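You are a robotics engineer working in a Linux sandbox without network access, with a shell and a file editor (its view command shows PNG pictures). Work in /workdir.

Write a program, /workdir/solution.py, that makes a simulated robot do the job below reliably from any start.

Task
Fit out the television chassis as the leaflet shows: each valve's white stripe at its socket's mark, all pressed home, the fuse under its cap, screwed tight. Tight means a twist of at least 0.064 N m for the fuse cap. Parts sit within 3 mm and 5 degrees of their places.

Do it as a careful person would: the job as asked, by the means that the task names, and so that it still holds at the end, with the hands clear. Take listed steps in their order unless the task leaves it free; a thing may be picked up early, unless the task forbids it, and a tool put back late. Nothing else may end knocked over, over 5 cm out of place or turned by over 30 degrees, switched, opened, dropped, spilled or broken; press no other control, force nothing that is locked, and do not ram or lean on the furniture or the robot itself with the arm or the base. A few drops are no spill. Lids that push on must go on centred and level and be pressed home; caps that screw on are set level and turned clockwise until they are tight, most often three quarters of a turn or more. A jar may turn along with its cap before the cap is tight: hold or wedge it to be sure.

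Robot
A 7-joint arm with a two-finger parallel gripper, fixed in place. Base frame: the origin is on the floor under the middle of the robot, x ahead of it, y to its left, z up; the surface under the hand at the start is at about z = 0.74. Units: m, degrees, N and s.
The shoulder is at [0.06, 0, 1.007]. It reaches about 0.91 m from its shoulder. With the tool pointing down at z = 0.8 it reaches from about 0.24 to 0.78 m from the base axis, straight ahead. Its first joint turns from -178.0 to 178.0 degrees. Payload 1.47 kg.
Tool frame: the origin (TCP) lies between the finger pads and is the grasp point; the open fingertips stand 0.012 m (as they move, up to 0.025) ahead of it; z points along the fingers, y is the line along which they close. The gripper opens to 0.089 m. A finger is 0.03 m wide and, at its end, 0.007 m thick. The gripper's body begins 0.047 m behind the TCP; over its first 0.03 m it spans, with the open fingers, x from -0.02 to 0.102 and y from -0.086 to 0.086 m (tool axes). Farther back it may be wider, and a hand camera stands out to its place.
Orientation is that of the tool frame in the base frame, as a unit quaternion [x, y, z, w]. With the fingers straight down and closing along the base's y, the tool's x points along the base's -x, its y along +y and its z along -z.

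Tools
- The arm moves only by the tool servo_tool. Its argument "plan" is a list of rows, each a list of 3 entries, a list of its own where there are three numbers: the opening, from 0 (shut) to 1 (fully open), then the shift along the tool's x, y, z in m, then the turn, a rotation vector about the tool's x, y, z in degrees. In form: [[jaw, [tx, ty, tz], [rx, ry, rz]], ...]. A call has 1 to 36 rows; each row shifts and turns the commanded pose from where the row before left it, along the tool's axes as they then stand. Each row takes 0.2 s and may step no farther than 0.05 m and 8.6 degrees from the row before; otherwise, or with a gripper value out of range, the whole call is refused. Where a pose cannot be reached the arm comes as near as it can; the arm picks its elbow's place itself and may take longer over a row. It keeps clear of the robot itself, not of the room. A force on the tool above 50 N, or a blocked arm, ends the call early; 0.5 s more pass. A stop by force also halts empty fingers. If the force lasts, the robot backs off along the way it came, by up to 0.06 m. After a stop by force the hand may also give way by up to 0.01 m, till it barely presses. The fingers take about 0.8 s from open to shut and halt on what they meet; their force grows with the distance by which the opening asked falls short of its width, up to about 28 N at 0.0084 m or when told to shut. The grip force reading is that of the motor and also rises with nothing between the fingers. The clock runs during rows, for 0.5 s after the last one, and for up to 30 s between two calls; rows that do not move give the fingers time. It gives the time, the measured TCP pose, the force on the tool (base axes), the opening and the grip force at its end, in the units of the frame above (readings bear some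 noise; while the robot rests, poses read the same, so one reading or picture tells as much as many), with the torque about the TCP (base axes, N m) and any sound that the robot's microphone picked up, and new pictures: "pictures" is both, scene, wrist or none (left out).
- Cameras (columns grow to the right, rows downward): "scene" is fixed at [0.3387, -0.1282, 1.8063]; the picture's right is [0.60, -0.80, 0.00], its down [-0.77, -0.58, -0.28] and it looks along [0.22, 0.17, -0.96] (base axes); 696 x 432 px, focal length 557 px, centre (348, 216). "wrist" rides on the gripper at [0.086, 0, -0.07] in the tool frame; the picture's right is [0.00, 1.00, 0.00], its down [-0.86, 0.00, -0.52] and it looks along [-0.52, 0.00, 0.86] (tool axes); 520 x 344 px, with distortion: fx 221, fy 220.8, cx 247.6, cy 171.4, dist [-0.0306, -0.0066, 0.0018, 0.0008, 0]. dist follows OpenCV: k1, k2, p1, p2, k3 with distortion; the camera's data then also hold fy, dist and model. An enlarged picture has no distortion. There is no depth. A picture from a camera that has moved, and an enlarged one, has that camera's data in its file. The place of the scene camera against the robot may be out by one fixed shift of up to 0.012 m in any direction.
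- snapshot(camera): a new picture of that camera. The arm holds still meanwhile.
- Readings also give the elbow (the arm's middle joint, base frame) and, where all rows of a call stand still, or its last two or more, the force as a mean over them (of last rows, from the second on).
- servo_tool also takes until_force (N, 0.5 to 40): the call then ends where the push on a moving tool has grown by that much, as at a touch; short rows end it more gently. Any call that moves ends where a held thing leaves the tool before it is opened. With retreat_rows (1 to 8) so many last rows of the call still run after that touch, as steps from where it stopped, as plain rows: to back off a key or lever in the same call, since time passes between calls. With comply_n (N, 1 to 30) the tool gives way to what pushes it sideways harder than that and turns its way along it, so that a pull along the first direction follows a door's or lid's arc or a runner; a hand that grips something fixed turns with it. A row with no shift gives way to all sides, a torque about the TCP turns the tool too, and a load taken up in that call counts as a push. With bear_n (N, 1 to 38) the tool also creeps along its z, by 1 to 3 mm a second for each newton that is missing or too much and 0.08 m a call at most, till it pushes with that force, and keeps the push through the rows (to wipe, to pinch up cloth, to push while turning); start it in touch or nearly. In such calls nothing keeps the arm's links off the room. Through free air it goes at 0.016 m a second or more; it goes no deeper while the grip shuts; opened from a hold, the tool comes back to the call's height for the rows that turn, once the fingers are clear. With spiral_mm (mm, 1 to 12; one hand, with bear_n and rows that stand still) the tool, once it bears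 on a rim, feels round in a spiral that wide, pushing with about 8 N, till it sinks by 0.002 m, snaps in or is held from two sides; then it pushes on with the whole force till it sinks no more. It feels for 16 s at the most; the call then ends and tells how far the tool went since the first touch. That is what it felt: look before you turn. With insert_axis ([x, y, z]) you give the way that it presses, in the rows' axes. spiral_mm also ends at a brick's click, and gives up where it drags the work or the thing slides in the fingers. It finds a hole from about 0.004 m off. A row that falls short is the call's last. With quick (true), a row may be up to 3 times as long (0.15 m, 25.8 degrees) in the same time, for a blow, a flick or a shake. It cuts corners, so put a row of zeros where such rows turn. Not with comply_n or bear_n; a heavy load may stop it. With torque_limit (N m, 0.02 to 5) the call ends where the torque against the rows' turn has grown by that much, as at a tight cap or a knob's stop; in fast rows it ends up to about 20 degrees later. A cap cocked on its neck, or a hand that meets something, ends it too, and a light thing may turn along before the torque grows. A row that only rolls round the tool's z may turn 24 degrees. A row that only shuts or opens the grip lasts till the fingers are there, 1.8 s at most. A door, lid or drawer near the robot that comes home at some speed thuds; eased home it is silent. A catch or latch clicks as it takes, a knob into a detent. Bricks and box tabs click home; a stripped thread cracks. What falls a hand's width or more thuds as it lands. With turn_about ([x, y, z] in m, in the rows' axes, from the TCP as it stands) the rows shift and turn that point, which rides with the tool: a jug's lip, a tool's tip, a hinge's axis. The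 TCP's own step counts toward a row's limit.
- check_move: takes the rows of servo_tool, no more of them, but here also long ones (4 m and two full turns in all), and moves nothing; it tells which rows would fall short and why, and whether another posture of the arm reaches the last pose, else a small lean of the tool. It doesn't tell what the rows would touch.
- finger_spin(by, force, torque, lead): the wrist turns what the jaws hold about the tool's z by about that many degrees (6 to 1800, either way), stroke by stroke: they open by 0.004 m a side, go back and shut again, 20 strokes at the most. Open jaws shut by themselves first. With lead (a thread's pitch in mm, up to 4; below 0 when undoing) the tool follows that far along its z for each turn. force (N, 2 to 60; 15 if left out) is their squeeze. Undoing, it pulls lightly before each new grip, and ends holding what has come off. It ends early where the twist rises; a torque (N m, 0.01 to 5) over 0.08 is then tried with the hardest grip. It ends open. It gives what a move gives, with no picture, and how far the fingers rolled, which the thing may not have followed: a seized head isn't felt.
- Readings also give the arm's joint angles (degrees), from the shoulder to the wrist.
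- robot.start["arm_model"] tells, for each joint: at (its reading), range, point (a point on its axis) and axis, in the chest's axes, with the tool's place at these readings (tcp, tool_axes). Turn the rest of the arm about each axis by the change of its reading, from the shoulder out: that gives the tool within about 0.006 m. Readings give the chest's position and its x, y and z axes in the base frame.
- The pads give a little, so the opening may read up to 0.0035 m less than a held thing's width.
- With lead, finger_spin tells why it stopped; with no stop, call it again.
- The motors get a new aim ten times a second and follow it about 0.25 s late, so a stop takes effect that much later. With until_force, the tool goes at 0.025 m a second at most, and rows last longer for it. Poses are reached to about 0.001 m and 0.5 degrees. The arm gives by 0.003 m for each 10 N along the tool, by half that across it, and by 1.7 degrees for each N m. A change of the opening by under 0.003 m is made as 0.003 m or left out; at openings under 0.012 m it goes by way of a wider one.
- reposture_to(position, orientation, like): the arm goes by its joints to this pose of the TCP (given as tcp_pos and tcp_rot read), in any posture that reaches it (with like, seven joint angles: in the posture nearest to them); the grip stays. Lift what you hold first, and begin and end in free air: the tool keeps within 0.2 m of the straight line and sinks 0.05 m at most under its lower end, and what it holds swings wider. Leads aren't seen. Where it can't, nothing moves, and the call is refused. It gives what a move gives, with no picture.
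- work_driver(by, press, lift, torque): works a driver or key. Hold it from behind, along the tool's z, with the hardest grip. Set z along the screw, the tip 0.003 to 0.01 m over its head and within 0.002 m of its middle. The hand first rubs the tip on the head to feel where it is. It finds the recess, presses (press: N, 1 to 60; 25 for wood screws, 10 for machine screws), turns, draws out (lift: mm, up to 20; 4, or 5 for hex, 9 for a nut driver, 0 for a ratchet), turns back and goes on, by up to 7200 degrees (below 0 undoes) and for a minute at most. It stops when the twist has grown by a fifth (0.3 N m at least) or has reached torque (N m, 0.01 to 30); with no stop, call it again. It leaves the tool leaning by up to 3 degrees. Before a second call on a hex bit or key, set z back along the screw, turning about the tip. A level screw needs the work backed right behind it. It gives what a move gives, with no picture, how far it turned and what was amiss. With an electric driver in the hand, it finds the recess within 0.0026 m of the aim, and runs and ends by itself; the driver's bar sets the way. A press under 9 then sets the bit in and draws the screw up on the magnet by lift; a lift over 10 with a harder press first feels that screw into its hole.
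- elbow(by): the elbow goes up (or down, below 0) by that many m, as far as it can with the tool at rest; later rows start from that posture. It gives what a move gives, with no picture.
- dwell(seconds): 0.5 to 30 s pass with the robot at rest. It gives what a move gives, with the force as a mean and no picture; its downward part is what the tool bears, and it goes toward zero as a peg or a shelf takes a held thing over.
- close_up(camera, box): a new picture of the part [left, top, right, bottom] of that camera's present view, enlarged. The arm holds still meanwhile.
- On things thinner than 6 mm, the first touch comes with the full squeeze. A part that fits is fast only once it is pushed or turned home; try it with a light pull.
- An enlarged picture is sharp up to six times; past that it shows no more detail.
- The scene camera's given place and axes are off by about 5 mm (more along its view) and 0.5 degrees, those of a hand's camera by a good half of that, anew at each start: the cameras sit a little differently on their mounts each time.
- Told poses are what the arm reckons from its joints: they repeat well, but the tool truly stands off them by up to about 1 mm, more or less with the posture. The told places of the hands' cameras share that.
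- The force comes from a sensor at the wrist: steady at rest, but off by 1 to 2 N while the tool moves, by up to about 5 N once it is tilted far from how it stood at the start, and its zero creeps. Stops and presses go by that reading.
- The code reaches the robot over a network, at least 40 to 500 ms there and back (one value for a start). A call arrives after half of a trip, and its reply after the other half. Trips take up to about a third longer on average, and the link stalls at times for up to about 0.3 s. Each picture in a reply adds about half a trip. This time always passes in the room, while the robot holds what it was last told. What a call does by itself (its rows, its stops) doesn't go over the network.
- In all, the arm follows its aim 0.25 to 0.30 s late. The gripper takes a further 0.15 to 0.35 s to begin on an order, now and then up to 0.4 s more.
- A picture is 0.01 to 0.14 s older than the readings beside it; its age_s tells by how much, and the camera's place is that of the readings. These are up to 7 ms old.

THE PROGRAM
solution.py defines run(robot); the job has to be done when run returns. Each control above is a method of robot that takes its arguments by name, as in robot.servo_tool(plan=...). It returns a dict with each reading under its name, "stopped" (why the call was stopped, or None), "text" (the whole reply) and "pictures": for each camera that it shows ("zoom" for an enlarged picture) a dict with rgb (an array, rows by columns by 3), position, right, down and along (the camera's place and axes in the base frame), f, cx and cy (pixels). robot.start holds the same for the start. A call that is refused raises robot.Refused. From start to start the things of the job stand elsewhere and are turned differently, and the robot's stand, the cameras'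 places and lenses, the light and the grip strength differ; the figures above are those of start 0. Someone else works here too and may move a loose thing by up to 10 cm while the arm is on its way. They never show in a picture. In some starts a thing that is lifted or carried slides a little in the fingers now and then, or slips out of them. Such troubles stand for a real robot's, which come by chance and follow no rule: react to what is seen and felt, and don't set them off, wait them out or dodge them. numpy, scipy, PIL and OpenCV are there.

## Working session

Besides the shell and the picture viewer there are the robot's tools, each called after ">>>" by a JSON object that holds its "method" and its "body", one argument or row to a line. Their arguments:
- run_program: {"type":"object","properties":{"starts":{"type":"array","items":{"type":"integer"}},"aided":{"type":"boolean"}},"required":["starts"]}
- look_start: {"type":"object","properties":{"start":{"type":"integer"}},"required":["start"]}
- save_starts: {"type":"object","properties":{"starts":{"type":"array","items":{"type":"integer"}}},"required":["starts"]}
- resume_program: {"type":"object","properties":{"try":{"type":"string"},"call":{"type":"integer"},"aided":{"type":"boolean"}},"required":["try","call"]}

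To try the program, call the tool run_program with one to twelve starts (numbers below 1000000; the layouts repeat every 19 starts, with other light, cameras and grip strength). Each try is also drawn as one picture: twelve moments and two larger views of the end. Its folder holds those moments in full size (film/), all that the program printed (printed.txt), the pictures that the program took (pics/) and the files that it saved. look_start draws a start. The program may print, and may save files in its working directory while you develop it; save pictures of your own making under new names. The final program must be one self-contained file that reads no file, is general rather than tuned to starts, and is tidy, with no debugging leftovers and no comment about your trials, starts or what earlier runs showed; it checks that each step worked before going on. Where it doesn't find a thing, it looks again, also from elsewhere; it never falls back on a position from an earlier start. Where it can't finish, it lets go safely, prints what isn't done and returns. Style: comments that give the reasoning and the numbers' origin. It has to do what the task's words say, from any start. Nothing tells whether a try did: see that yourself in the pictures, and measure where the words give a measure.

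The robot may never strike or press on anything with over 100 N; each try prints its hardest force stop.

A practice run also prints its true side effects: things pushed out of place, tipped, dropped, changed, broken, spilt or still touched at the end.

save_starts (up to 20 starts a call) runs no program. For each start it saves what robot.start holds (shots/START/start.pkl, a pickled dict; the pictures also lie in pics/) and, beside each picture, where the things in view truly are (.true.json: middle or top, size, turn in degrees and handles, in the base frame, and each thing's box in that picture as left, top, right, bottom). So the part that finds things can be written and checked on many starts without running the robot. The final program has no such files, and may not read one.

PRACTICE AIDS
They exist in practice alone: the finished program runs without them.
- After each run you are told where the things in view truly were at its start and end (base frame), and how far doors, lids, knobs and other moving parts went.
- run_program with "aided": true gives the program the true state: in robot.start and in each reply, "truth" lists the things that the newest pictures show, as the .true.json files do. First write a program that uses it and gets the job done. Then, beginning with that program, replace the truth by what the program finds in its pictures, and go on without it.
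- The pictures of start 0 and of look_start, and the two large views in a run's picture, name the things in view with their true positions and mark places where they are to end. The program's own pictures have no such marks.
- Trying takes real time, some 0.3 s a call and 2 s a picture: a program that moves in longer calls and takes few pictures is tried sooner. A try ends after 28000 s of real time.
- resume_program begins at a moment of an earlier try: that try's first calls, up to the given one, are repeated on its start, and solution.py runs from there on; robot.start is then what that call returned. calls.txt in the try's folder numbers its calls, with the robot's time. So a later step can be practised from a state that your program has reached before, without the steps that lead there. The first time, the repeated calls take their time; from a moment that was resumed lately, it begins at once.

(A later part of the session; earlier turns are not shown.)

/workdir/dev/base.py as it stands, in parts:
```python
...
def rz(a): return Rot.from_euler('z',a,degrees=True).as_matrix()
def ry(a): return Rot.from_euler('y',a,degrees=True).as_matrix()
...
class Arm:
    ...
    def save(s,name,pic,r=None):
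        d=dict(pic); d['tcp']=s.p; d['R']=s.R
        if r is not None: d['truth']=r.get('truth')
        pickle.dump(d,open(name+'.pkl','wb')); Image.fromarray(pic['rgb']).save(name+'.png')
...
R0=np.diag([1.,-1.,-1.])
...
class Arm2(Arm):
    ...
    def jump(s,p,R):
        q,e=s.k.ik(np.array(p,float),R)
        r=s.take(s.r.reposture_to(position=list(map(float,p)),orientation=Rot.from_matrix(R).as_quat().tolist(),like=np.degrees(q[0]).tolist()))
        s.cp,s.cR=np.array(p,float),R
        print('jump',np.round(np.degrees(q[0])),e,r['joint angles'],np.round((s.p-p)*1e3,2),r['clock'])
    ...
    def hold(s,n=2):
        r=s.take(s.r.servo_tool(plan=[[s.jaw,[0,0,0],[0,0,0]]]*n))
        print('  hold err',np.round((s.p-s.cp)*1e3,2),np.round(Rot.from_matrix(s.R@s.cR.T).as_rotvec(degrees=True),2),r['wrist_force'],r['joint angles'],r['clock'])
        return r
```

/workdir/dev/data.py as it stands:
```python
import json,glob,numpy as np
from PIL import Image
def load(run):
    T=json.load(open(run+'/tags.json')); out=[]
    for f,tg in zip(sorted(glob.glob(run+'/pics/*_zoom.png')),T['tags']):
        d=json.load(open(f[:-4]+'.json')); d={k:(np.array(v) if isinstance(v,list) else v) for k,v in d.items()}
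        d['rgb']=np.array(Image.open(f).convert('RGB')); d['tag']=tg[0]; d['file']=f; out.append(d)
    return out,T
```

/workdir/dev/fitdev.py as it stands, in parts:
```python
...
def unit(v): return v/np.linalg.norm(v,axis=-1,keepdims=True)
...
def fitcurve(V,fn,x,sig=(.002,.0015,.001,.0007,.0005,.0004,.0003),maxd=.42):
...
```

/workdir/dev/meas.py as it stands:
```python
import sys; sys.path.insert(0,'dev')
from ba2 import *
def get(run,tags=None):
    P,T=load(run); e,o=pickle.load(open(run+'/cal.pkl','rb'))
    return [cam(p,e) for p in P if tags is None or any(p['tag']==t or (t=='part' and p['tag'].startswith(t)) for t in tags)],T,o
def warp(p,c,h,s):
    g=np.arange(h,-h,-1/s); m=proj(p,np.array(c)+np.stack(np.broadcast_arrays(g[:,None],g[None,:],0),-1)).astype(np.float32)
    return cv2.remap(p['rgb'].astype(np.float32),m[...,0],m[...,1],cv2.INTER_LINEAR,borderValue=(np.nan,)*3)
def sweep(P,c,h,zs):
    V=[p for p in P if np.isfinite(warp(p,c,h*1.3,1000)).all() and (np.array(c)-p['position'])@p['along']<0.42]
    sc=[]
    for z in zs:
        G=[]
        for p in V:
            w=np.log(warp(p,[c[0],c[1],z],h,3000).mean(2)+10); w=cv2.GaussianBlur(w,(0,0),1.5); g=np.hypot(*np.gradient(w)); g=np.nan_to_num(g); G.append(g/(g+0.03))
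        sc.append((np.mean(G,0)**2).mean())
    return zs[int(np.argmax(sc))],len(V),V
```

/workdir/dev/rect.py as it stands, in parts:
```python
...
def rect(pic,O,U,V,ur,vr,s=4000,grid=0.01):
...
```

View /workdir/start0/pics/000_scene.png

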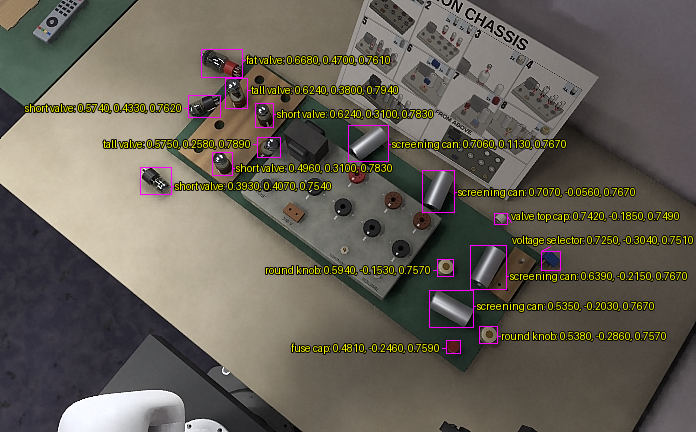

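```bash
cd /workdir; cat dev/e3.py; cat dev/fitdev.py; cat dev/rect.py; cat dev/mont.py; python3 - <<'E'
import json
T=json.load(open('runs/007_start0/tags.json'))
print(T.keys()); print(T['tags'][:3]); 
for k in T:
    if k not in('tags',): print(k, str(T[k])[:3000])
E
```

```text
import json
def cam_pose(C,az,tilt):
    R=rz(az)@ry(-tilt)@R0
    return np.array(C)-R@[0.086,0,-0.07],R
def run(robot):
    a=Arm2(robot); t=time.time(); tags=[]
    tr=robot.start['truth']
    seen={}
    def go(p,R):
        q,e=a.k.ik(np.array(p,float),R); t0=a.last['clock']
        try:
            r=a.take(robot.reposture_to(position=list(map(float,p)),orientation=Rot.from_matrix(R).as_quat().tolist(),like=np.degrees(q[0]).tolist()))
            a.cp,a.cR=np.array(p,float),R
            d=np.abs(np.array(r['joint angles'])-np.degrees(q[0])).max()
            if d>12 or np.linalg.norm(a.p-p)>0.002: log.append(('dev',np.round(np.degrees(q[0])).tolist(),r['joint angles'],np.round((a.p-p)*1e3,1).tolist()))
        except robot.Refused as x: log.append(('refused',str(x),e))
    log=[]
    def shot(tag,box):
        box=np.clip(box,0,[508,332,520,344]); box[2:]=np.maximum(box[2:],box[:2]+12)
        r=robot.close_up(camera='wrist',box=[int(b) for b in box]); tags.append([tag,a.last['tcp_pos'],a.last['tcp_rot'],r.get('truth')])
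    def at(tag,P,half):
        q=a.R.T@(np.array(P)-a.p)-[0.086,0,-0.07]
        c=np.array([[0,1,0],[-.856,0,-.517],[-.517,0,.856]])@q
        u,v,h=247.6+221*c[0]/c[2],171.4+221*c[1]/c[2],221*half/c[2]
        shot(tag,np.array([u-h*1.5,v-h,u+h*1.5,v+h]))
    s=[x for x in tr if x['name']=='short valve' and x['tilt']==0]
    o=np.array(max(s,key=lambda x:x['centre'][0])['centre'])-[0.624,0.31,0.783]
    p,R=cam_pose([0.55,0.0,1.22],0,22); a.jump(p,R); shot('high',np.array([0,0,520,344])); shot('high',np.array([93,0,403,205]))
    C0=np.array([0.585,0.06,0.795])+o
    for az,tilt,d in [(0,0,(0,0)),(0,40,(0,0)),(90,25,(0,0)),(150,10,(0,0)),(0,-15,(0,0)),(-90,25,(0,0)),(-150,10,(0,0))]:
        R=rz(az)@ry(-tilt)@R0; ray=R@[-.284,0,.959]; C=C0-ray*0.25
        if 0: go(a.cp,rz(az*.6)@R0)
        go(C-R@[0.086,0,-0.07],R); at('cal',C0,0.085)
        if 0: go(a.cp,rz(az*.3)@R0)
    for i,dx in enumerate((-0.18,0,0.16)):
        for dy in np.linspace(-0.48,0.48,7)[::1-2*(i%2)]:
            C=C0+[dx,dy,0]; C[2]=1.10; r=np.hypot(C[0]-.06,C[1]); az=np.degrees(np.arctan2(C[1],C[0]-.06)); tilt=16.5
            if r>0.78: tilt+=np.degrees(np.arctan2(r-.78,.36)); C[:2]=[.06,0]+(C[:2]-[.06,0])*.78/r
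            go(*cam_pose(C,az*.5,tilt)); shot('survey',np.array([93,0,403,205]))
    things={}
    for tg in tags:
        for x in tg[3] or []: things[(x['name'],tuple(np.round(x['centre'],2)))]=x
    things=sorted(things.values(),key=lambda x:-x['centre'][1])
    for k,x in enumerate(things):
        P=np.array(x['centre']); az0=np.degrees(np.arctan2(P[1],P[0]-.06)); r=np.hypot(P[0]-.06,P[1])
        for lean,da in ((0,0),(32,130),(32,-130)):
            v=rz(az0+da)@[np.sin(np.radians(lean)),0,np.cos(np.radians(lean))]
            C=P+v*0.24; 
            if np.hypot(C[0]-.06,C[1])>0.8: C[:2]=[.06,0]+(C[:2]-[.06,0])*.8/np.hypot(C[0]-.06,C[1])
            C[2]=max(C[2],0.99)
            ray=(P-C)/np.linalg.norm(P-C); Rb=rz(az0)@ry(-16.5)@R0
            w=np.cross([0,0,-1],ray); R=Rot.from_rotvec(w/max(1e-9,np.linalg.norm(w))*np.arcsin(np.linalg.norm(w))*.8).as_matrix()@Rb
            go(C-R@[0.086,0,-0.07],R); at(f'part{k}',P,max(x['size'])*.5+0.022)
    json.dump({'tags':[g[:3] for g in tags],'things':things,'o':o.tolist()},open('tags.json','w'))
    json.dump([str(l) for l in log],open('log.json','w'),indent=0); print(len(things),len(log),time.time()-t)
import sys; sys.path.insert(0,'dev')
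from meas import *
def unit(v): return v/np.linalg.norm(v,axis=-1,keepdims=True)
def samp(p,Q):
    if 'b' not in p: p['b']=cv2.GaussianBlur(p['rgb'].astype(np.float32),(0,0),.8)
    m=proj(p,Q).astype(np.float32)
    return cv2.remap(p['b'],m[...,0],m[...,1],cv2.INTER_LINEAR,borderValue=(np.nan,)*3)
def fitcurve(V,fn,x,sig=(.002,.0015,.001,.0007,.0005,.0004,.0003),maxd=.42):
    x=np.array(x,float)
    for s in sig:
      for rep in range(2):
        A=[];b=[];W=[]
        for p in V:
            P,T=fn(x,p['position'])
            if len(P)==0 or np.linalg.norm(P.mean(0)-p['position'])>maxd: continue
            N=unit(np.cross(unit(P-p['position']),T)); d=np.linspace(-3*s-.001,3*s+.001,41)
            c=samp(p,P[:,None]+d[:,None]*N[:,None]); g=np.linalg.norm(np.gradient(c,d,axis=1),axis=2)/(np.mean(c,(1,2))[:,None]+20)*1e-3
            g=np.nan_to_num(g); pk=np.zeros_like(g); pk[:,1:-1]=(g[:,1:-1]>=g[:,2:])&(g[:,1:-1]>g[:,:-2])
            w=pk*g**2/(g**2+.15**2)*np.exp(-d**2/2/s**2); tot=w.sum(1)
            J=np.stack([((fn(x+1e-5*e,p['position'],len(P))[0]-P)*N).sum(1)/1e-5 for e in np.eye(len(x))],1)
            A.append(J);b.append(w@d/(tot+1e-9));W.append(tot/(tot+.2))
        A,b,W=map(np.concatenate,(A,b,W))
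        x+=np.linalg.solve((A.T*W)@A+.05*np.eye(len(x)),(A.T*W)@b)
    return np.round(x*1e3,2),round(W.mean(),2)
t=np.linspace(0,2*np.pi,40,endpoint=False)
def circ(x,C,n=None): return np.c_[x[0]+x[3]*np.cos(t),x[1]+x[3]*np.sin(t),x[2]+0*t],np.c_[-np.sin(t),np.cos(t),0*t]
u=np.linspace(.08,.92,20)
def rectf(x,C,n=None):
    x0,x1,y0,y1,z=x; o=np.ones(20)
    P=np.r_[np.c_[x0+(x1-x0)*u,y0*o],np.c_[x0+(x1-x0)*u,y1*o],np.c_[x0*o,y0+(y1-y0)*u],np.c_[x1*o,y0+(y1-y0)*u]]
    return np.c_[P,np.full(80,z)],np.repeat([[1.,0,0],[0,1,0]],40,0)
import pickle,numpy as np,cv2
def proj(pic,P):
    c=(np.asarray(P)-pic['position'])@np.array([pic['right'],pic['down'],pic['along']]).T
    x,y=c[...,0]/c[...,2],c[...,1]/c[...,2]
    if 'dist' in pic:
        k1,k2,p1,p2,k3=pic['dist']; r=x*x+y*y; g=1+k1*r+k2*r*r+k3*r**3
        x,y=x*g+2*p1*x*y+p2*(r+2*x*x),y*g+p1*(r+2*y*y)+2*p2*x*y
    return np.stack([pic['cx']+pic['f']*x,pic['cy']+pic.get('fy',pic['f'])*y],-1)
def rect(pic,O,U,V,ur,vr,s=4000,grid=0.01):
    u=np.arange(ur[0],ur[1],1/s);v=np.arange(vr[1],vr[0],-1/s)
    P=np.array(O)+u[None,:,None]*np.array(U)+v[:,None,None]*np.array(V)
    m=proj(pic,P).astype(np.float32)
    im=cv2.remap(pic['rgb'],m[...,0],m[...,1],cv2.INTER_LINEAR)
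    im=(255*(im/255.)**.7).astype(np.uint8)
    if grid:
        o=im.copy()
        for a in np.arange(np.ceil(ur[0]/grid),ur[1]/grid):
            x=int(round((a*grid-ur[0])*s)); cv2.line(o,(x,0),(x,len(v)),(0,255,255),1); cv2.putText(im,f'{a*grid*1000:.0f}',(x+1,10),0,.35,(255,255,0));cv2.putText(o,f'{a*grid*1000:.0f}',(x+1,10),0,.35,(255,255,0))
        for a in np.arange(np.ceil(vr[0]/grid),vr[1]/grid):
            y=int(round((vr[1]-a*grid)*s)); cv2.line(o,(0,y),(len(u),y),(0,255,255),1); cv2.putText(im,f'{a*grid*1000:.0f}',(1,y-1),0,.35,(255,255,0));cv2.putText(o,f'{a*grid*1000:.0f}',(1,y-1),0,.35,(255,255,0))
        im=cv2.addWeighted(im,.7,o,.3,0)
    return im
import sys
from PIL import Image
out,cols,*fs=sys.argv[1:]
cols=int(cols); ims=[Image.open(f).convert('RGB') for f in fs]
w=max(i.width for i in ims);h=max(i.height for i in ims)
W=Image.new('RGB',(w*cols,h*((len(ims)+cols-1)//cols)))
for i,im in enumerate(ims): W.paste(im,((i%cols)*w,(i//cols)*h))
W.save(out)
dict_keys(['tags', 'things', 'o'])
[['high', [0.4964, 0.0009, 1.1229], [0.982, 0.001, 0.189, 0.001]], ['high', [0.4964, 0.0009, 1.1229], [0.982, 0.001, 0.189, 0.001]], ['cal', [0.5698, 0.0595, 0.9645], [1.0, -0.001, 0.0, 0.0]]]
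things [{'name': 'fat valve', 'centre': [0.668, 0.47, 0.761], 'size': [0.038, 0.038, 0.098], 'yaw': -174.0, 'tilt': 93, 'foot_top_z': [0.732, 0.79]}, {'name': 'short valve', 'centre': [0.574, 0.433, 0.762], 'size': [0.029, 0.029, 0.067], 'yaw': -145.0, 'tilt': 94, 'foot_top_z': [0.743, 0.781]}, {'name': 'short valve', 'centre': [0.393, 0.407, 0.754], 'size': [0.029, 0.029, 0.067], 'yaw': -1.0, 'tilt': 92, 'foot_top_z': [0.733, 0.776]}, {'name': 'tall valve', 'centre': [0.624, 0.38, 0.794], 'size': [0.029, 0.029, 0.089], 'yaw': -90.0, 'tilt': 0, 'foot_top_z': [0.75, 0.839]}, {'name': 'short valve', 'centre': [0.496, 0.31, 0.783], 'size': [0.029, 0.029, 0.067], 'yaw': -90.0, 'tilt': 0, 'foot_top_z': [0.75, 0.817]}, {'name': 'short valve', 'centre': [0.624, 0.31, 0.783], 'size': [0.029, 0.029, 0.067], 'yaw': -30.0, 'tilt': 0, 'foot_top_z': [0.75, 0.817]}, {'name': 'tall valve', 'centre': [0.575, 0.258, 0.789], 'size': [0.029, 0.029, 0.089], 'yaw': -75.0, 'tilt': 25, 'foot_top_z': [0.742, 0.836]}, {'name': 'screening can', 'centre': [0.706, 0.113, 0.767], 'size': [0.038, 0.038, 0.073], 'yaw': 164.0, 'tilt': 90, 'foot_top_z': [0.748, 0.786]}, {'name': 'screening can', 'centre': [0.707, -0.056, 0.767], 'size': [0.038, 0.038, 0.073], 'yaw': 168.0, 'tilt': 90, 'foot_top_z': [0.748, 0.786]}, {'name': 'round knob', 'centre': [0.594, -0.153, 0.757], 'size': [0.03, 0.03, 0.019], 'yaw': 156.0, 'tilt': 0, 'foot_top_z': [0.748, 0.767]}, {'name': 'valve top cap', 'centre': [0.742, -0.185, 0.749], 'size': [0.018, 0.018, 0.016], 'yaw': 81.0, 'tilt': 86, 'foot_top_z': [0.739, 0.758]}, {'name': 'screening can', 'centre': [0.535, -0.203, 0.767], 'size': [0.038, 0.038, 0.073], 'yaw': 125.0, 'tilt': 90, 'foot_top_z': [0.748, 0.786]}, {'name': 'screening can', 'centre': [0.639, -0.215, 0.767],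 'size': [0.038, 0.038, 0.073], 'yaw': 175.0, 'tilt': 90, 'foot_top_z': [0.748, 0.786]}, {'name': 'fuse cap', 'centre': [0.481, -0.246, 0.759], 'size': [0.022, 0.022, 0.022], 'yaw': 72.0, 'tilt': 0, 'foot_top_z': [0.748, 0.77]}, {'name': 'cartridge fuse', 'centre': [0.687, -0.26, 0.764], 'size': [0.006, 0.006, 0.032], 'yaw': -90.0, 'tilt': 0, 'foot_top_z': [0.748, 0.78]}, {'name': 'round knob', 'centre': [0.538, -0.286, 0.757], 'size': [0.03, 0.03, 0.019], 'yaw': -55.0, 'tilt': 0, 'foot_top_z': [0.748, 0.767]}, {'name': 'voltage selector', 'centre': [0.725, -0.304, 0.751], 'size': [0.028, 0.014, 0.03], 'yaw': 88.0, 'tilt': 90, 'foot_top_z': [0.74, 0.762]}]
o [0.0, 0.0, 0.0]
```

```bash
cd /workdir; ls shots/1 shots/1/pics; python3 - <<'E'
import json,glob
for s in range(19):
    seen={}
    for f in glob.glob(f'shots/{s}/pics/*.true.json'):
        d=json.load(open(f))
        L=d if isinstance(d,list) else d.get('things',d)
        for x in L:
            seen[(x['name'],tuple(x['centre']))]=x
    out=[]
    for (n,c),x in sorted(seen.items()):
        out.append(f"{''.join(w[:2] for w in n.split())}({c[0]*1e3:.0f},{c[1]*1e3:.0f},{c[2]*1e3-700:.0f})t{x['tilt']}")
    print(s,len(out),' '.join(out))
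E
```

```text
shots/1:
pics
start.pkl

shots/1/pics:
000_scene.json
000_scene.png
000_scene.true.json
000_wrist.json
000_wrist.png
000_wrist.true.json
0 16 fava(668,470,61)t93 fuca(481,-246,59)t0 rokn(538,-286,57)t0 rokn(594,-153,57)t0 scca(535,-203,67)t90 scca(639,-215,67)t90 scca(706,113,67)t90 scca(707,-56,67)t90 shva(393,407,54)t92 shva(496,310,83)t0 shva(574,433,62)t94 shva(624,310,83)t0 tava(575,258,89)t25 tava(624,380,94)t0 vatoca(742,-185,49)t86 vose(725,-304,51)t90
1 16 fava(665,462,59)t90 fuca(470,-321,51)t89 rokn(514,-135,57)t0 rokn(634,-308,49)t0 scca(512,-320,63)t96 scca(597,-195,67)t90 scca(632,-137,84)t0 scca(697,-137,84)t0 shva(496,310,83)t0 shva(496,380,83)t0 shva(560,380,83)t0 shva(624,310,83)t0 tava(560,310,94)t0 tava(594,436,92)t0 vatoca(705,-181,56)t0 vose(451,-121,53)t99
2 16 cafu(687,-360,64)t0 fava(757,229,58)t90 rokn(462,-350,57)t0 rokn(683,-405,53)t17 scca(482,-231,67)t90 scca(604,-316,67)t90 scca(632,-237,84)t0 scca(705,-170,67)t90 shva(473,407,54)t92 shva(496,210,83)t0 shva(574,332,62)t92 shva(624,210,83)t0 tava(560,210,94)t0 tava(626,328,92)t0 vatoca(709,-307,56)t0 vose(566,-382,55)t90
3 16 cafu(687,-260,64)t0 fava(748,405,58)t90 rokn(614,-214,57)t0 rokn(666,-304,49)t0 scca(545,-203,67)t90 scca(579,-306,64)t98 scca(676,-134,67)t90 scca(707,22,67)t90 shva(475,464,58)t81 shva(496,310,83)t0 shva(528,435,62)t92 shva(624,310,83)t0 tava(560,310,94)t0 tava(626,459,59)t82 vatoca(763,-194,48)t180 vose(726,-278,55)t90
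4 16 fava(650,460,61)t93 fuca(494,-281,59)t0 rokn(478,-161,57)t0 rokn(738,-211,54)t21 scca(555,-284,67)t90 scca(631,-203,67)t90 scca(705,105,67)t90 scca(715,-51,67)t90 shva(496,310,83)t0 shva(496,380,83)t0 shva(529,459,58)t102 shva(624,310,83)t0 tava(560,310,94)t0 tava(624,380,94)t0 vatoca(692,-197,56)t0 vose(696,-304,51)t90
5 16 cafu(687,-260,64)t0 fava(688,527,58)t90 rokn(449,-182,55)t26 rokn(537,-208,57)t0 scca(562,-137,84)t0 scca(570,-284,67)t90 scca(702,57,67)t90 scca(712,-81,67)t90 shva(422,543,54)t92 shva(496,310,83)t0 shva(544,430,62)t92 shva(624,310,83)t0 tava(564,375,94)t0 tava(634,495,54)t90 vatoca(670,-227,56)t0 vose(738,-271,49)t97
6 16 fava(654,473,59)t90 fuca(492,-258,59)t0 rokn(513,-142,57)t0 rokn(571,-297,55)t26 scca(482,-206,67)t90 scca(606,-138,67)t90 scca(705,-9,67)t90 scca(715,-308,59)t90 shva(399,427,54)t92 shva(496,310,83)t0 shva(520,428,62)t92 shva(624,310,83)t0 tava(560,310,94)t0 tava(624,380,94)t0 vatoca(664,-185,56)t0 vose(489,-298,49)t98
7 16 fava(678,434,66)t90 fuca(489,-310,51)t89 rokn(479,-232,57)t0 rokn(492,-137,57)t0 scca(545,-166,67)t90 scca(696,-183,67)t90 scca(701,42,67)t90 scca(706,-94,67)t90 shva(383,303,54)t92 shva(471,431,62)t93 shva(596,500,54)t92 shva(624,310,83)t0 tava(560,310,94)t0 tava(624,380,94)t0 vatoca(746,-232,49)t87 vose(581,-257,55)t90
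8 16 fava(718,371,58)t90 fuca(476,-356,59)t0 rokn(492,-237,57)t0 rokn(594,-400,54)t21 scca(562,-237,84)t0 scca(629,-309,67)t90 scca(632,-237,84)t0 scca(697,-237,84)t0 shva(412,151,54)t92 shva(502,359,58)t80 shva(549,364,54)t93 shva(624,210,83)t0 tava(560,210,94)t0 tava(650,349,60)t100 vatoca(692,-297,56)t0 vose(687,-410,47)t90
9 16 fava(767,483,66)t90 fuca(546,-253,51)t0 rokn(526,-140,57)t0 rokn(542,-87,57)t0 scca(612,-87,84)t0 scca(658,-154,67)t90 scca(682,-87,84)t0 scca(762,-2,67)t90 shva(391,474,54)t92 shva(471,370,54)t92 shva(610,430,83)t0 shva(674,360,83)t0 tava(610,360,94)t0 tava(680,482,63)t90 vatoca(761,-135,56)t0 vose(631,-212,55)t90
10 16 fava(743,334,61)t94 fuca(492,-358,59)t0 rokn(547,-288,57)t0 rokn(656,-286,57)t0 scca(554,-387,67)t90 scca(562,-237,84)t0 scca(697,-237,84)t0 scca(705,-95,67)t90 shva(466,167,62)t95 shva(491,438,54)t92 shva(564,382,54)t92 shva(624,210,83)t0 tava(560,210,94)t0 tava(648,329,63)t90 vatoca(718,-326,56)t0 vose(588,-290,55)t90
11 16 fava(710,466,62)t79 fuca(467,-218,59)t0 rokn(669,-309,49)t0 rokn(733,-216,56)t30 scca(494,-165,67)t90 scca(562,-267,67)t90 scca(709,49,67)t90 scca(712,-81,67)t90 shva(496,310,83)t0 shva(503,434,62)t92 shva(560,380,83)t0 shva(624,310,83)t0 tava(560,310,94)t0 tava(660,524,55)t90 vatoca(679,-160,56)t0 vose(663,-199,55)t90
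12 16 fava(658,524,59)t90 fuca(492,-258,59)t0 rokn(529,-212,57)t0 rokn(619,-205,57)t0 scca(561,-273,67)t90 scca(632,-137,84)t0 scca(697,-137,84)t0 scca(846,-295,60)t90 shva(491,479,54)t92 shva(496,310,83)t0 shva(584,480,54)t92 shva(624,310,83)t0 tava(560,310,94)t0 tava(624,380,94)t0 vatoca(723,-211,56)t0 vose(461,-149,55)t90
13 16 fava(688,464,60)t94 fuca(492,-277,59)t0 rokn(540,-274,57)t0 rokn(617,-189,57)t0 scca(335,-117,60)t90 scca(562,-137,84)t0 scca(697,-137,84)t0 scca(703,-77,67)t90 shva(402,324,54)t92 shva(470,424,62)t94 shva(515,469,54)t92 shva(624,310,83)t0 tava(560,310,94)t0 tava(612,529,55)t90 vatoca(692,-197,56)t0 vose(690,-310,49)t63
14 16 cafu(737,-310,64)t0 fava(852,378,59)t90 rokn(542,-187,57)t0 rokn(717,-359,49)t0 scca(588,-315,67)t90 scca(612,-187,84)t0 scca(682,-187,84)t0 scca(751,-112,67)t90 shva(546,260,83)t0 shva(560,382,62)t92 shva(598,410,54)t92 shva(674,260,83)t0 tava(610,260,94)t0 tava(674,330,94)t0 vatoca(744,-223,56)t0 vose(621,-247,55)t90
15 16 cafu(687,-360,64)t0 fava(688,280,99)t0 rokn(451,-226,55)t31 rokn(636,-306,57)t0 scca(562,-237,84)t0 scca(614,-419,59)t90 scca(668,-236,67)t90 scca(712,-171,67)t90 shva(431,247,54)t93 shva(496,210,83)t0 shva(605,397,54)t92 shva(624,210,83)t0 tava(560,210,94)t0 tava(624,280,94)t0 vatoca(722,-325,56)t0 vose(543,-358,55)t90
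16 16 cafu(687,-310,64)t0 fava(688,330,99)t0 rokn(450,-197,55)t26 rokn(620,-261,57)t0 scca(448,-332,65)t79 scca(519,-182,67)t90 scca(632,-187,84)t0 scca(700,-55,67)t90 shva(358,247,54)t92 shva(541,387,62)t92 shva(560,330,83)t0 shva(624,260,83)t0 tava(560,260,94)t0 tava(628,408,60)t99 vatoca(708,-243,56)t0 vose(590,-327,55)t90
17 16 fava(688,380,99)t0 fuca(430,-286,51)t89 rokn(484,-148,57)t0 rokn(509,-226,57)t0 scca(567,-292,67)t104 scca(608,-195,67)t90 scca(632,-137,84)t0 scca(697,-137,84)t0 shva(496,310,83)t0 shva(554,556,54)t92 shva(560,380,83)t0 shva(624,310,83)t0 tava(560,310,94)t0 tava(624,380,94)t0 vatoca(662,-192,56)t0 vose(628,-304,51)t88
18 16 cafu(737,-260,64)t0 fava(710,434,67)t90 rokn(536,-305,49)t0 rokn(554,-145,57)t0 scca(612,-137,84)t0 scca(614,-279,67)t90 scca(682,-137,84)t0 scca(757,-11,67)t90 shva(546,310,83)t0 shva(565,520,54)t92 shva(610,380,83)t0 shva(674,310,83)t0 tava(610,310,94)t0 tava(624,494,55)t90 vatoca(740,-219,56)t0 vose(611,-222,55)t90
```

```bash
cd /workdir; cat > dev/e6.py <<'E'
import json
def run(robot):
    a=Arm2(robot); t=time.time(); tags=[]
    def go(p,R):
        try: a.jump(p,R)
        except robot.Refused as x:
            print('refused',x); a.go(p,R); a.hold()
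    def at(tag,P,half):
        q=a.R.T@(np.array(P)-a.p)-[0.086,0,-0.07]
        c=np.array([[0,1,0],[-.856,0,-.517],[-.517,0,.856]])@q
        u,v,h=247.6+221*c[0]/c[2],171.4+221*c[1]/c[2],221*half/c[2]
        box=np.clip(np.array([u-h*1.5,v-h,u+h*1.5,v+h]),0,[508,332,520,344]); box[2:]=np.maximum(box[2:],box[:2]+12)
        r=robot.close_up(camera='wrist',box=[int(b) for b in box]); tags.append([tag,a.last['tcp_pos'],a.last['tcp_rot']])
    C0=np.array([0.585,0.06,0.795])
    for az,tilt in [(0,0),(0,40),(90,25),(150,10),(0,-15),(-90,25),(-150,10)]:
        R=rz(az)@ry(-tilt)@R0; ray=R@[-.284,0,.959]; C=C0-ray*0.25
        go(C-R@[0.086,0,-0.07],R); at('cal',C0,0.085)
    for nm,P,h in (('fh',(0.507,0.21,0.80),0.022),('sp',(0.5,0.015,0.795),0.015),('sp2',(0.5,-0.059,0.795),0.015),('tr',(0.62,0.205,0.82),0.05)):
        for j,(az,tl) in enumerate(((0,16),(0,68),(70,55),(-70,55))):
            R=rz(az)@ry(-tl)@R0; C=np.array(P)-(R@[-.284,0,.959])*0.22
            go(C-R@[0.086,0,-0.07],R); at(nm,P,h)
    for az,tl,y in ((0,55,-.1),(0,55,.1),(0,55,.3),(-50,55,.3),(50,55,-.1)):
        P=np.array([.83,y,.85]); R=rz(az)@ry(-tl)@R0; C=P-(R@[-.284,0,.959])*0.45
        go(C-R@[0.086,0,-0.07],R); at('leaf',P,.2)
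    json.dump({'tags':tags,'o':[0,0,0]},open('tags.json','w'))
    print(time.time()-t)
E
cat dev/base.py dev/e6.py > solution.py
```

```text
(no output)
```

>>> {"method": "run_program", "body": {
  "starts": [1]
}}

```text
start 1: the program ran to its end; ended at 116 s after 62 calls; force stops 0; side effects: none; picture: runs/011_start1/film.png
truly, at the start (base frame, m): short valve middle [0.496, 0.31, 0.783], turned -90.0 degrees; short valve middle [0.56, 0.38, 0.783], turned -90.0 degrees; short valve middle [0.624, 0.31, 0.783], turned -30.0 degrees; short valve middle [0.496, 0.38, 0.783], turned -90.0 degrees; tall valve middle [0.56, 0.31, 0.794], turned -140.0 degrees; tall valve middle [0.594, 0.436, 0.792], turned -20.0 degrees; fat valve middle [0.665, 0.462, 0.759], turned 89.0 degrees; screening can middle [0.512, -0.32, 0.763], turned -142.0 degrees; screening can middle [0.597, -0.195, 0.767], turned 167.0 degrees; screening can middle [0.632, -0.137, 0.784], turned -90.0 degrees; screening can middle [0.697, -0.137, 0.784], turned -90.0 degrees; valve top cap middle [0.705, -0.181, 0.756], turned -139.0 degrees; round knob middle [0.634, -0.308, 0.749], turned -85.0 degrees; round knob middle [0.514, -0.135, 0.757], turned 95.0 degrees; voltage selector middle [0.451, -0.121, 0.753], turned -152.0 degrees; fuse cap middle [0.47, -0.321, 0.751], turned -5.0 degrees
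truly, at the end (base frame, m): short valve middle [0.496, 0.311, 0.783], turned -92.0 degrees; short valve middle [0.56, 0.38, 0.783], turned -90.0 degrees; short valve middle [0.624, 0.31, 0.783], turned -30.0 degrees; short valve middle [0.496, 0.38, 0.783], turned -90.0 degrees; tall valve middle [0.601, 0.332, 0.776], turned -62.0 degrees; tall valve middle [0.594, 0.436, 0.792], turned -20.0 degrees; fat valve middle [0.665, 0.462, 0.759], turned 89.0 degrees; screening can middle [0.514, -0.318, 0.763], turned -141.0 degrees; screening can middle [0.597, -0.195, 0.767], turned 167.0 degrees; screening can middle [0.632, -0.137, 0.784], turned -90.0 degrees; screening can middle [0.697, -0.137, 0.784], turned -90.0 degrees; valve top cap middle [0.705, -0.181, 0.756], turned -139.0 degrees; round knob middle [0.634, -0.308, 0.749], turned -85.0 degrees; round knob middle [0.514, -0.135, 0.757], turned 95.0 degrees; voltage selector middle [0.451, -0.121, 0.753], turned -152.0 degrees; fuse cap middle [0.47, -0.321, 0.751], turned -5.0 degrees
rr mm [16.63  0.3  21.2 ] deg [ 0.   11.13  0.  ] F [-1.1, -0.6, 0.2] w 0.0888 None 46.0
  hold err [16.93  0.1  21.3 ] [-0.1  11.13 -0.06] [-1.2, -0.6, 0.2] [37.6, -47.3, -65.8, 179.8, -161.1, 30.8, 118.9] 47.0
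jump [ -40.   14.    0.  130.   54.   73. -144.] [4.65999914e-16] [-39.6, 13.9, -0.2, 129.6, 53.7, 72.7, -144.0] [0.41 0.2  0.7 ] 53.0
jump [ 43.  17.   0. 125. -51.  75. 144.] [5.45013316e-16] [40.9, 17.2, 2.3, 124.9, -51.6, 75.9, 144.3] [ 0.11 -0.4  -0.3 ] 59.4
jump [-10. -24.   0. 153.   5.  35. -13.] [8.13740331e-16] [-9.2, -24.2, -0.6, 153.0, 4.2, 35.6, -12.6] [-0.03  0.1   0.16] 63.3
refused it found no way there; nothing moved
go [ 0.3605 -0.059   0.826 ] err mm [ 9.33  0.4  11.7 ] deg [-0.1   5.9  -0.06] F [-1.3, -0.7, 0.4] w 0.0888 None 66.8
  hold err [ 9.33  0.2  11.5 ] [-0.19  6.15 -0.13] [-1.2, -0.7, 0.2] [20.9, -78.9, -123.6, 174.7, -167.6, 20.9, 50.7] 67.8
jump [ -47.   22.    0.  118.   48.   79. -144.] [1.16835941e-15] [-46.2, 21.9, -1.2, 117.7, 48.2, 79.2, -144.2] [ 0.41 -0.2  -0.1 ] 72.8
jump [ 34.  10.   0. 136. -58.  69. 144.] [3.68389617e-16] [31.9, 10.1, 2.8, 135.3, -58.3, 69.8, 144.2] [0.21 0.6  0.4 ] 79.3
jump [ 24.   5.   0. 119. -10.  42.  31.] [6.03210309e-16] [17.2, 4.7, 7.3, 119.1, -10.7, 42.2, 31.2] [-0.03 -0.2   0.06] 82.3
jump [  39.    5.    0.  152. -131.   51.  161.] [7.63578873e-16] [30.5, 4.8, 9.1, 152.0, -130.7, 51.6, 160.7] [-0.67  0.4   0.5 ] 85.8
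jump [  -8.   15.    0.  125.   73.   57. -131.] [3.98072318e-16] [-8.5, 15.2, 0.1, 124.4, 72.6, 57.2, -130.7] [0.41 0.3  0.5 ] 92.3
jump [ 50.  56.   0.  58. -46.  98. 127.] [3.43952063e-16] [51.3, 56.2, -2.9, 57.5, -43.9, 97.6, 125.7] [-0.19  0.3   0.6 ] 98.2
jump [ -8. -23.   0. 142.  49.   9. -54.] [6.77478293e-16] [-5.1, -22.7, -2.9, 142.5, 46.5, 7.9, -51.9] [-0.21 -0.1   0.18] 102.5
jump [  8. -23.   0. 142. -49.   9.  53.] [4.81322006e-16] [5.4, -22.5, 2.6, 142.3, -48.1, 7.9, 53.0] [ 0.29  0.8  -0.22] 105.4
jump [ 38.  -5.   0. 121. -64.  34.  84.] [6.17793789e-16] [37.1, -5.5, 0.3, 121.0, -64.6, 33.5, 84.1] [-0.01 -0.9   0.18] 107.7
refused it found no way there; nothing moved
go [0.655  0.5085 1.0916] err mm [-29.94 -65.41   0.68] deg [-0.15 -0.05 15.71] F [-1.4, -1.1, 0.0] w 0.0888 None 110.2
  hold err [-30.84 -64.01  -0.12] [-0.18  0.02 15.83] [-1.6, -1.1, 0.4] [54.1, 57.1, 2.8, 28.0, -57.5, 92.5, 85.7] 111.9
jump [-45.  41.   0.  53.  55.  91. -97.] [9.2393348e-16] [-45.7, 41.1, 1.4, 53.9, 53.6, 90.7, -96.6] [-0.24  0.41  0.38] 116.3
39.13386654853821
```

```bash
cd /workdir; python3 dev/ba2.py runs/011_start1; F=($(ls runs/011_start1/pics/*_zoom.png)); python3 dev/mont.py dev/m.png 3 ${F[7]} ${F[9]} ${F[10]} ${F[11]} ${F[13]} ${F[14]} ${F[19]} ${F[20]} ${F[21]}
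```

```text
runs/011_start1 39 rms 0.29 [ 1.51  0.31 -0.92] [-0.   -0.17 -0.34] off [ 0.18 -0.29 -1.45] [0.15 0.07 0.  ]
    [ 0.14 -0.11] [-0.28 -0.3 ] [-0.29  0.29] [-0.06  0.09] [-0.07 -0.14] [0.23 0.07] [0.29 0.02]
```

View /workdir/dev/m.png

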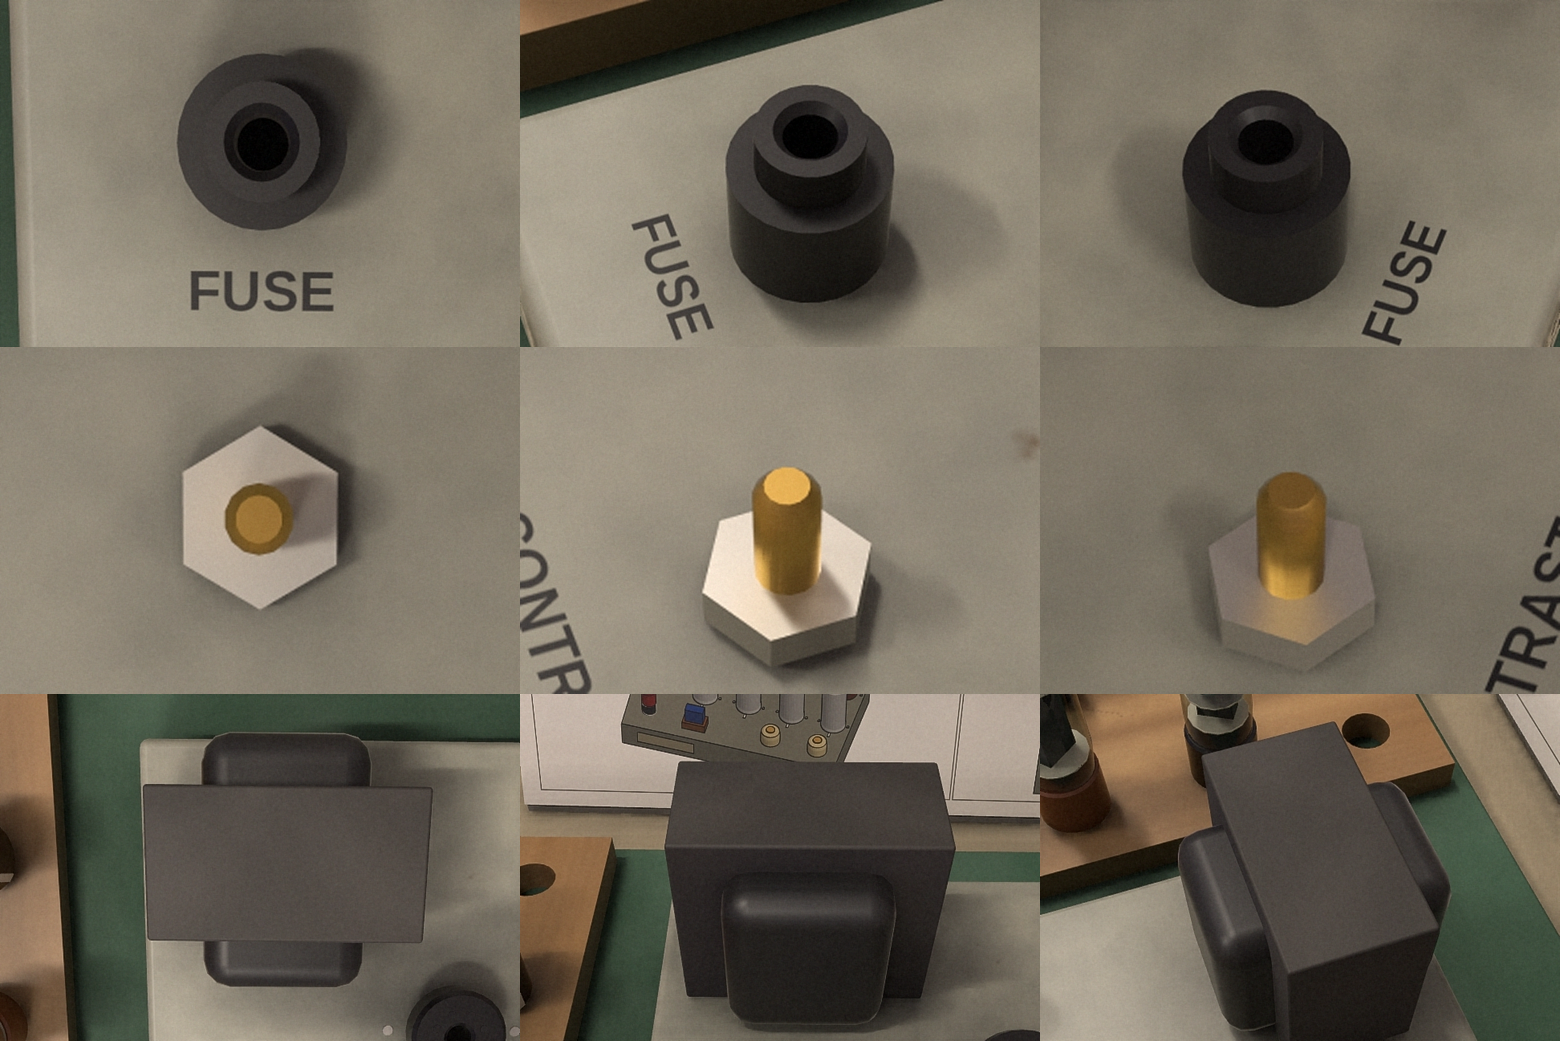

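```bash
cd /workdir; cat > /tmp/m1.py <<'E'
import sys; sys.path.insert(0,'dev')
from fitdev import *
P,T,o=get('runs/011_start1')
g=lambda t,ii:[ [p for p in P if p['tag']==t][i] for i in ii]
V=g('fh',[0,2,3])
sg=(.0006,.0004,.0003,.0002,.00015)
for x in [(0.507,0.21,0.812,0.007),(0.507,0.21,0.812,0.005),(0.507,0.21,0.810,0.0035),(0.507,0.21,0.806,0.011),(0.507,0.21,0.786,0.011)]:
    print('fh',fitcurve(V,circ,x,sig=(.001,)+sg if x[3]==.007 else sg))
for t,y in(('sp',.015),('sp2',-.059)):
    V=g(t,[0,2,3])
    for z in (.800,.802,.804):
      for r in (.002,.003):
        print(t,fitcurve(V,circ,(0.5,y,z,r),sig=sg))
V=g('tr',[0,1,2,3])
print(fitcurve(V,rectf,(.601,.641,.172,.235,.843)))
ims=[]
for t,c in (('fh',(0.507,0.21)),('sp',(0.5,0.015))):
  for i in (2,3):
    p=g(t,[i])[0]; d=np.array([*c,0])-p['position']; d[2]=0; d=unit(d); U=np.array([d[1],-d[0],0])
    ims.append(rect(p,[*c,0],U,[0,0,1],(-.016,.016),(.775,.825),s=12000,grid=.002))
from PIL import Image
Image.fromarray(np.hstack(ims)).save('dev/m.png')
E
python3 /tmp/m1.py;  F=($(ls runs/011_start1/pics/*_zoom.png)); python3 dev/mont.py dev/m1.png 3 ${F[@]:23:5}
```

```text
fh (array([507.11, 209.88, 811.88,   6.94]), np.float64(0.68))
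fh (array([506.98, 209.91, 811.78,   5.  ]), np.float64(0.72))
fh (array([507.02, 209.98, 810.15,   3.58]), np.float64(0.73))
fh (array([507.14, 210.  , 805.94,  11.02]), np.float64(0.66))
fh (array([507.  , 210.08, 786.06,  11.01]), np.float64(0.64))
sp (array([500.14,  15.15, 800.61,   2.2 ]), np.float64(0.71))
sp (array([500.32,  14.67, 800.28,   3.02]), np.float64(0.76))
sp (array([500.27,  14.7 , 801.7 ,   2.03]), np.float64(0.78))
sp (array([500.11,  15.02, 801.77,   2.39]), np.float64(0.73))
sp (array([500.07,  15.04, 803.8 ,   2.08]), np.float64(0.69))
sp (array([500.14,  14.76, 803.71,   2.9 ]), np.float64(0.69))
sp2 (array([500.35, -59.1 , 799.64,   2.1 ]), np.float64(0.72))
sp2 (array([500.23, -59.33, 799.32,   2.71]), np.float64(0.72))
sp2 (array([500.  , -59.38, 802.66,   2.1 ]), np.float64(0.73))
sp2 (array([500.03, -59.3 , 801.79,   2.88]), np.float64(0.71))
sp2 (array([499.91, -58.89, 803.58,   2.04]), np.float64(0.71))
sp2 (array([500.14, -59.02, 804.26,   2.92]), np.float64(0.68))
(array([601.8 , 641.21, 171.98, 234.4 , 843.45]), np.float64(0.73))
```

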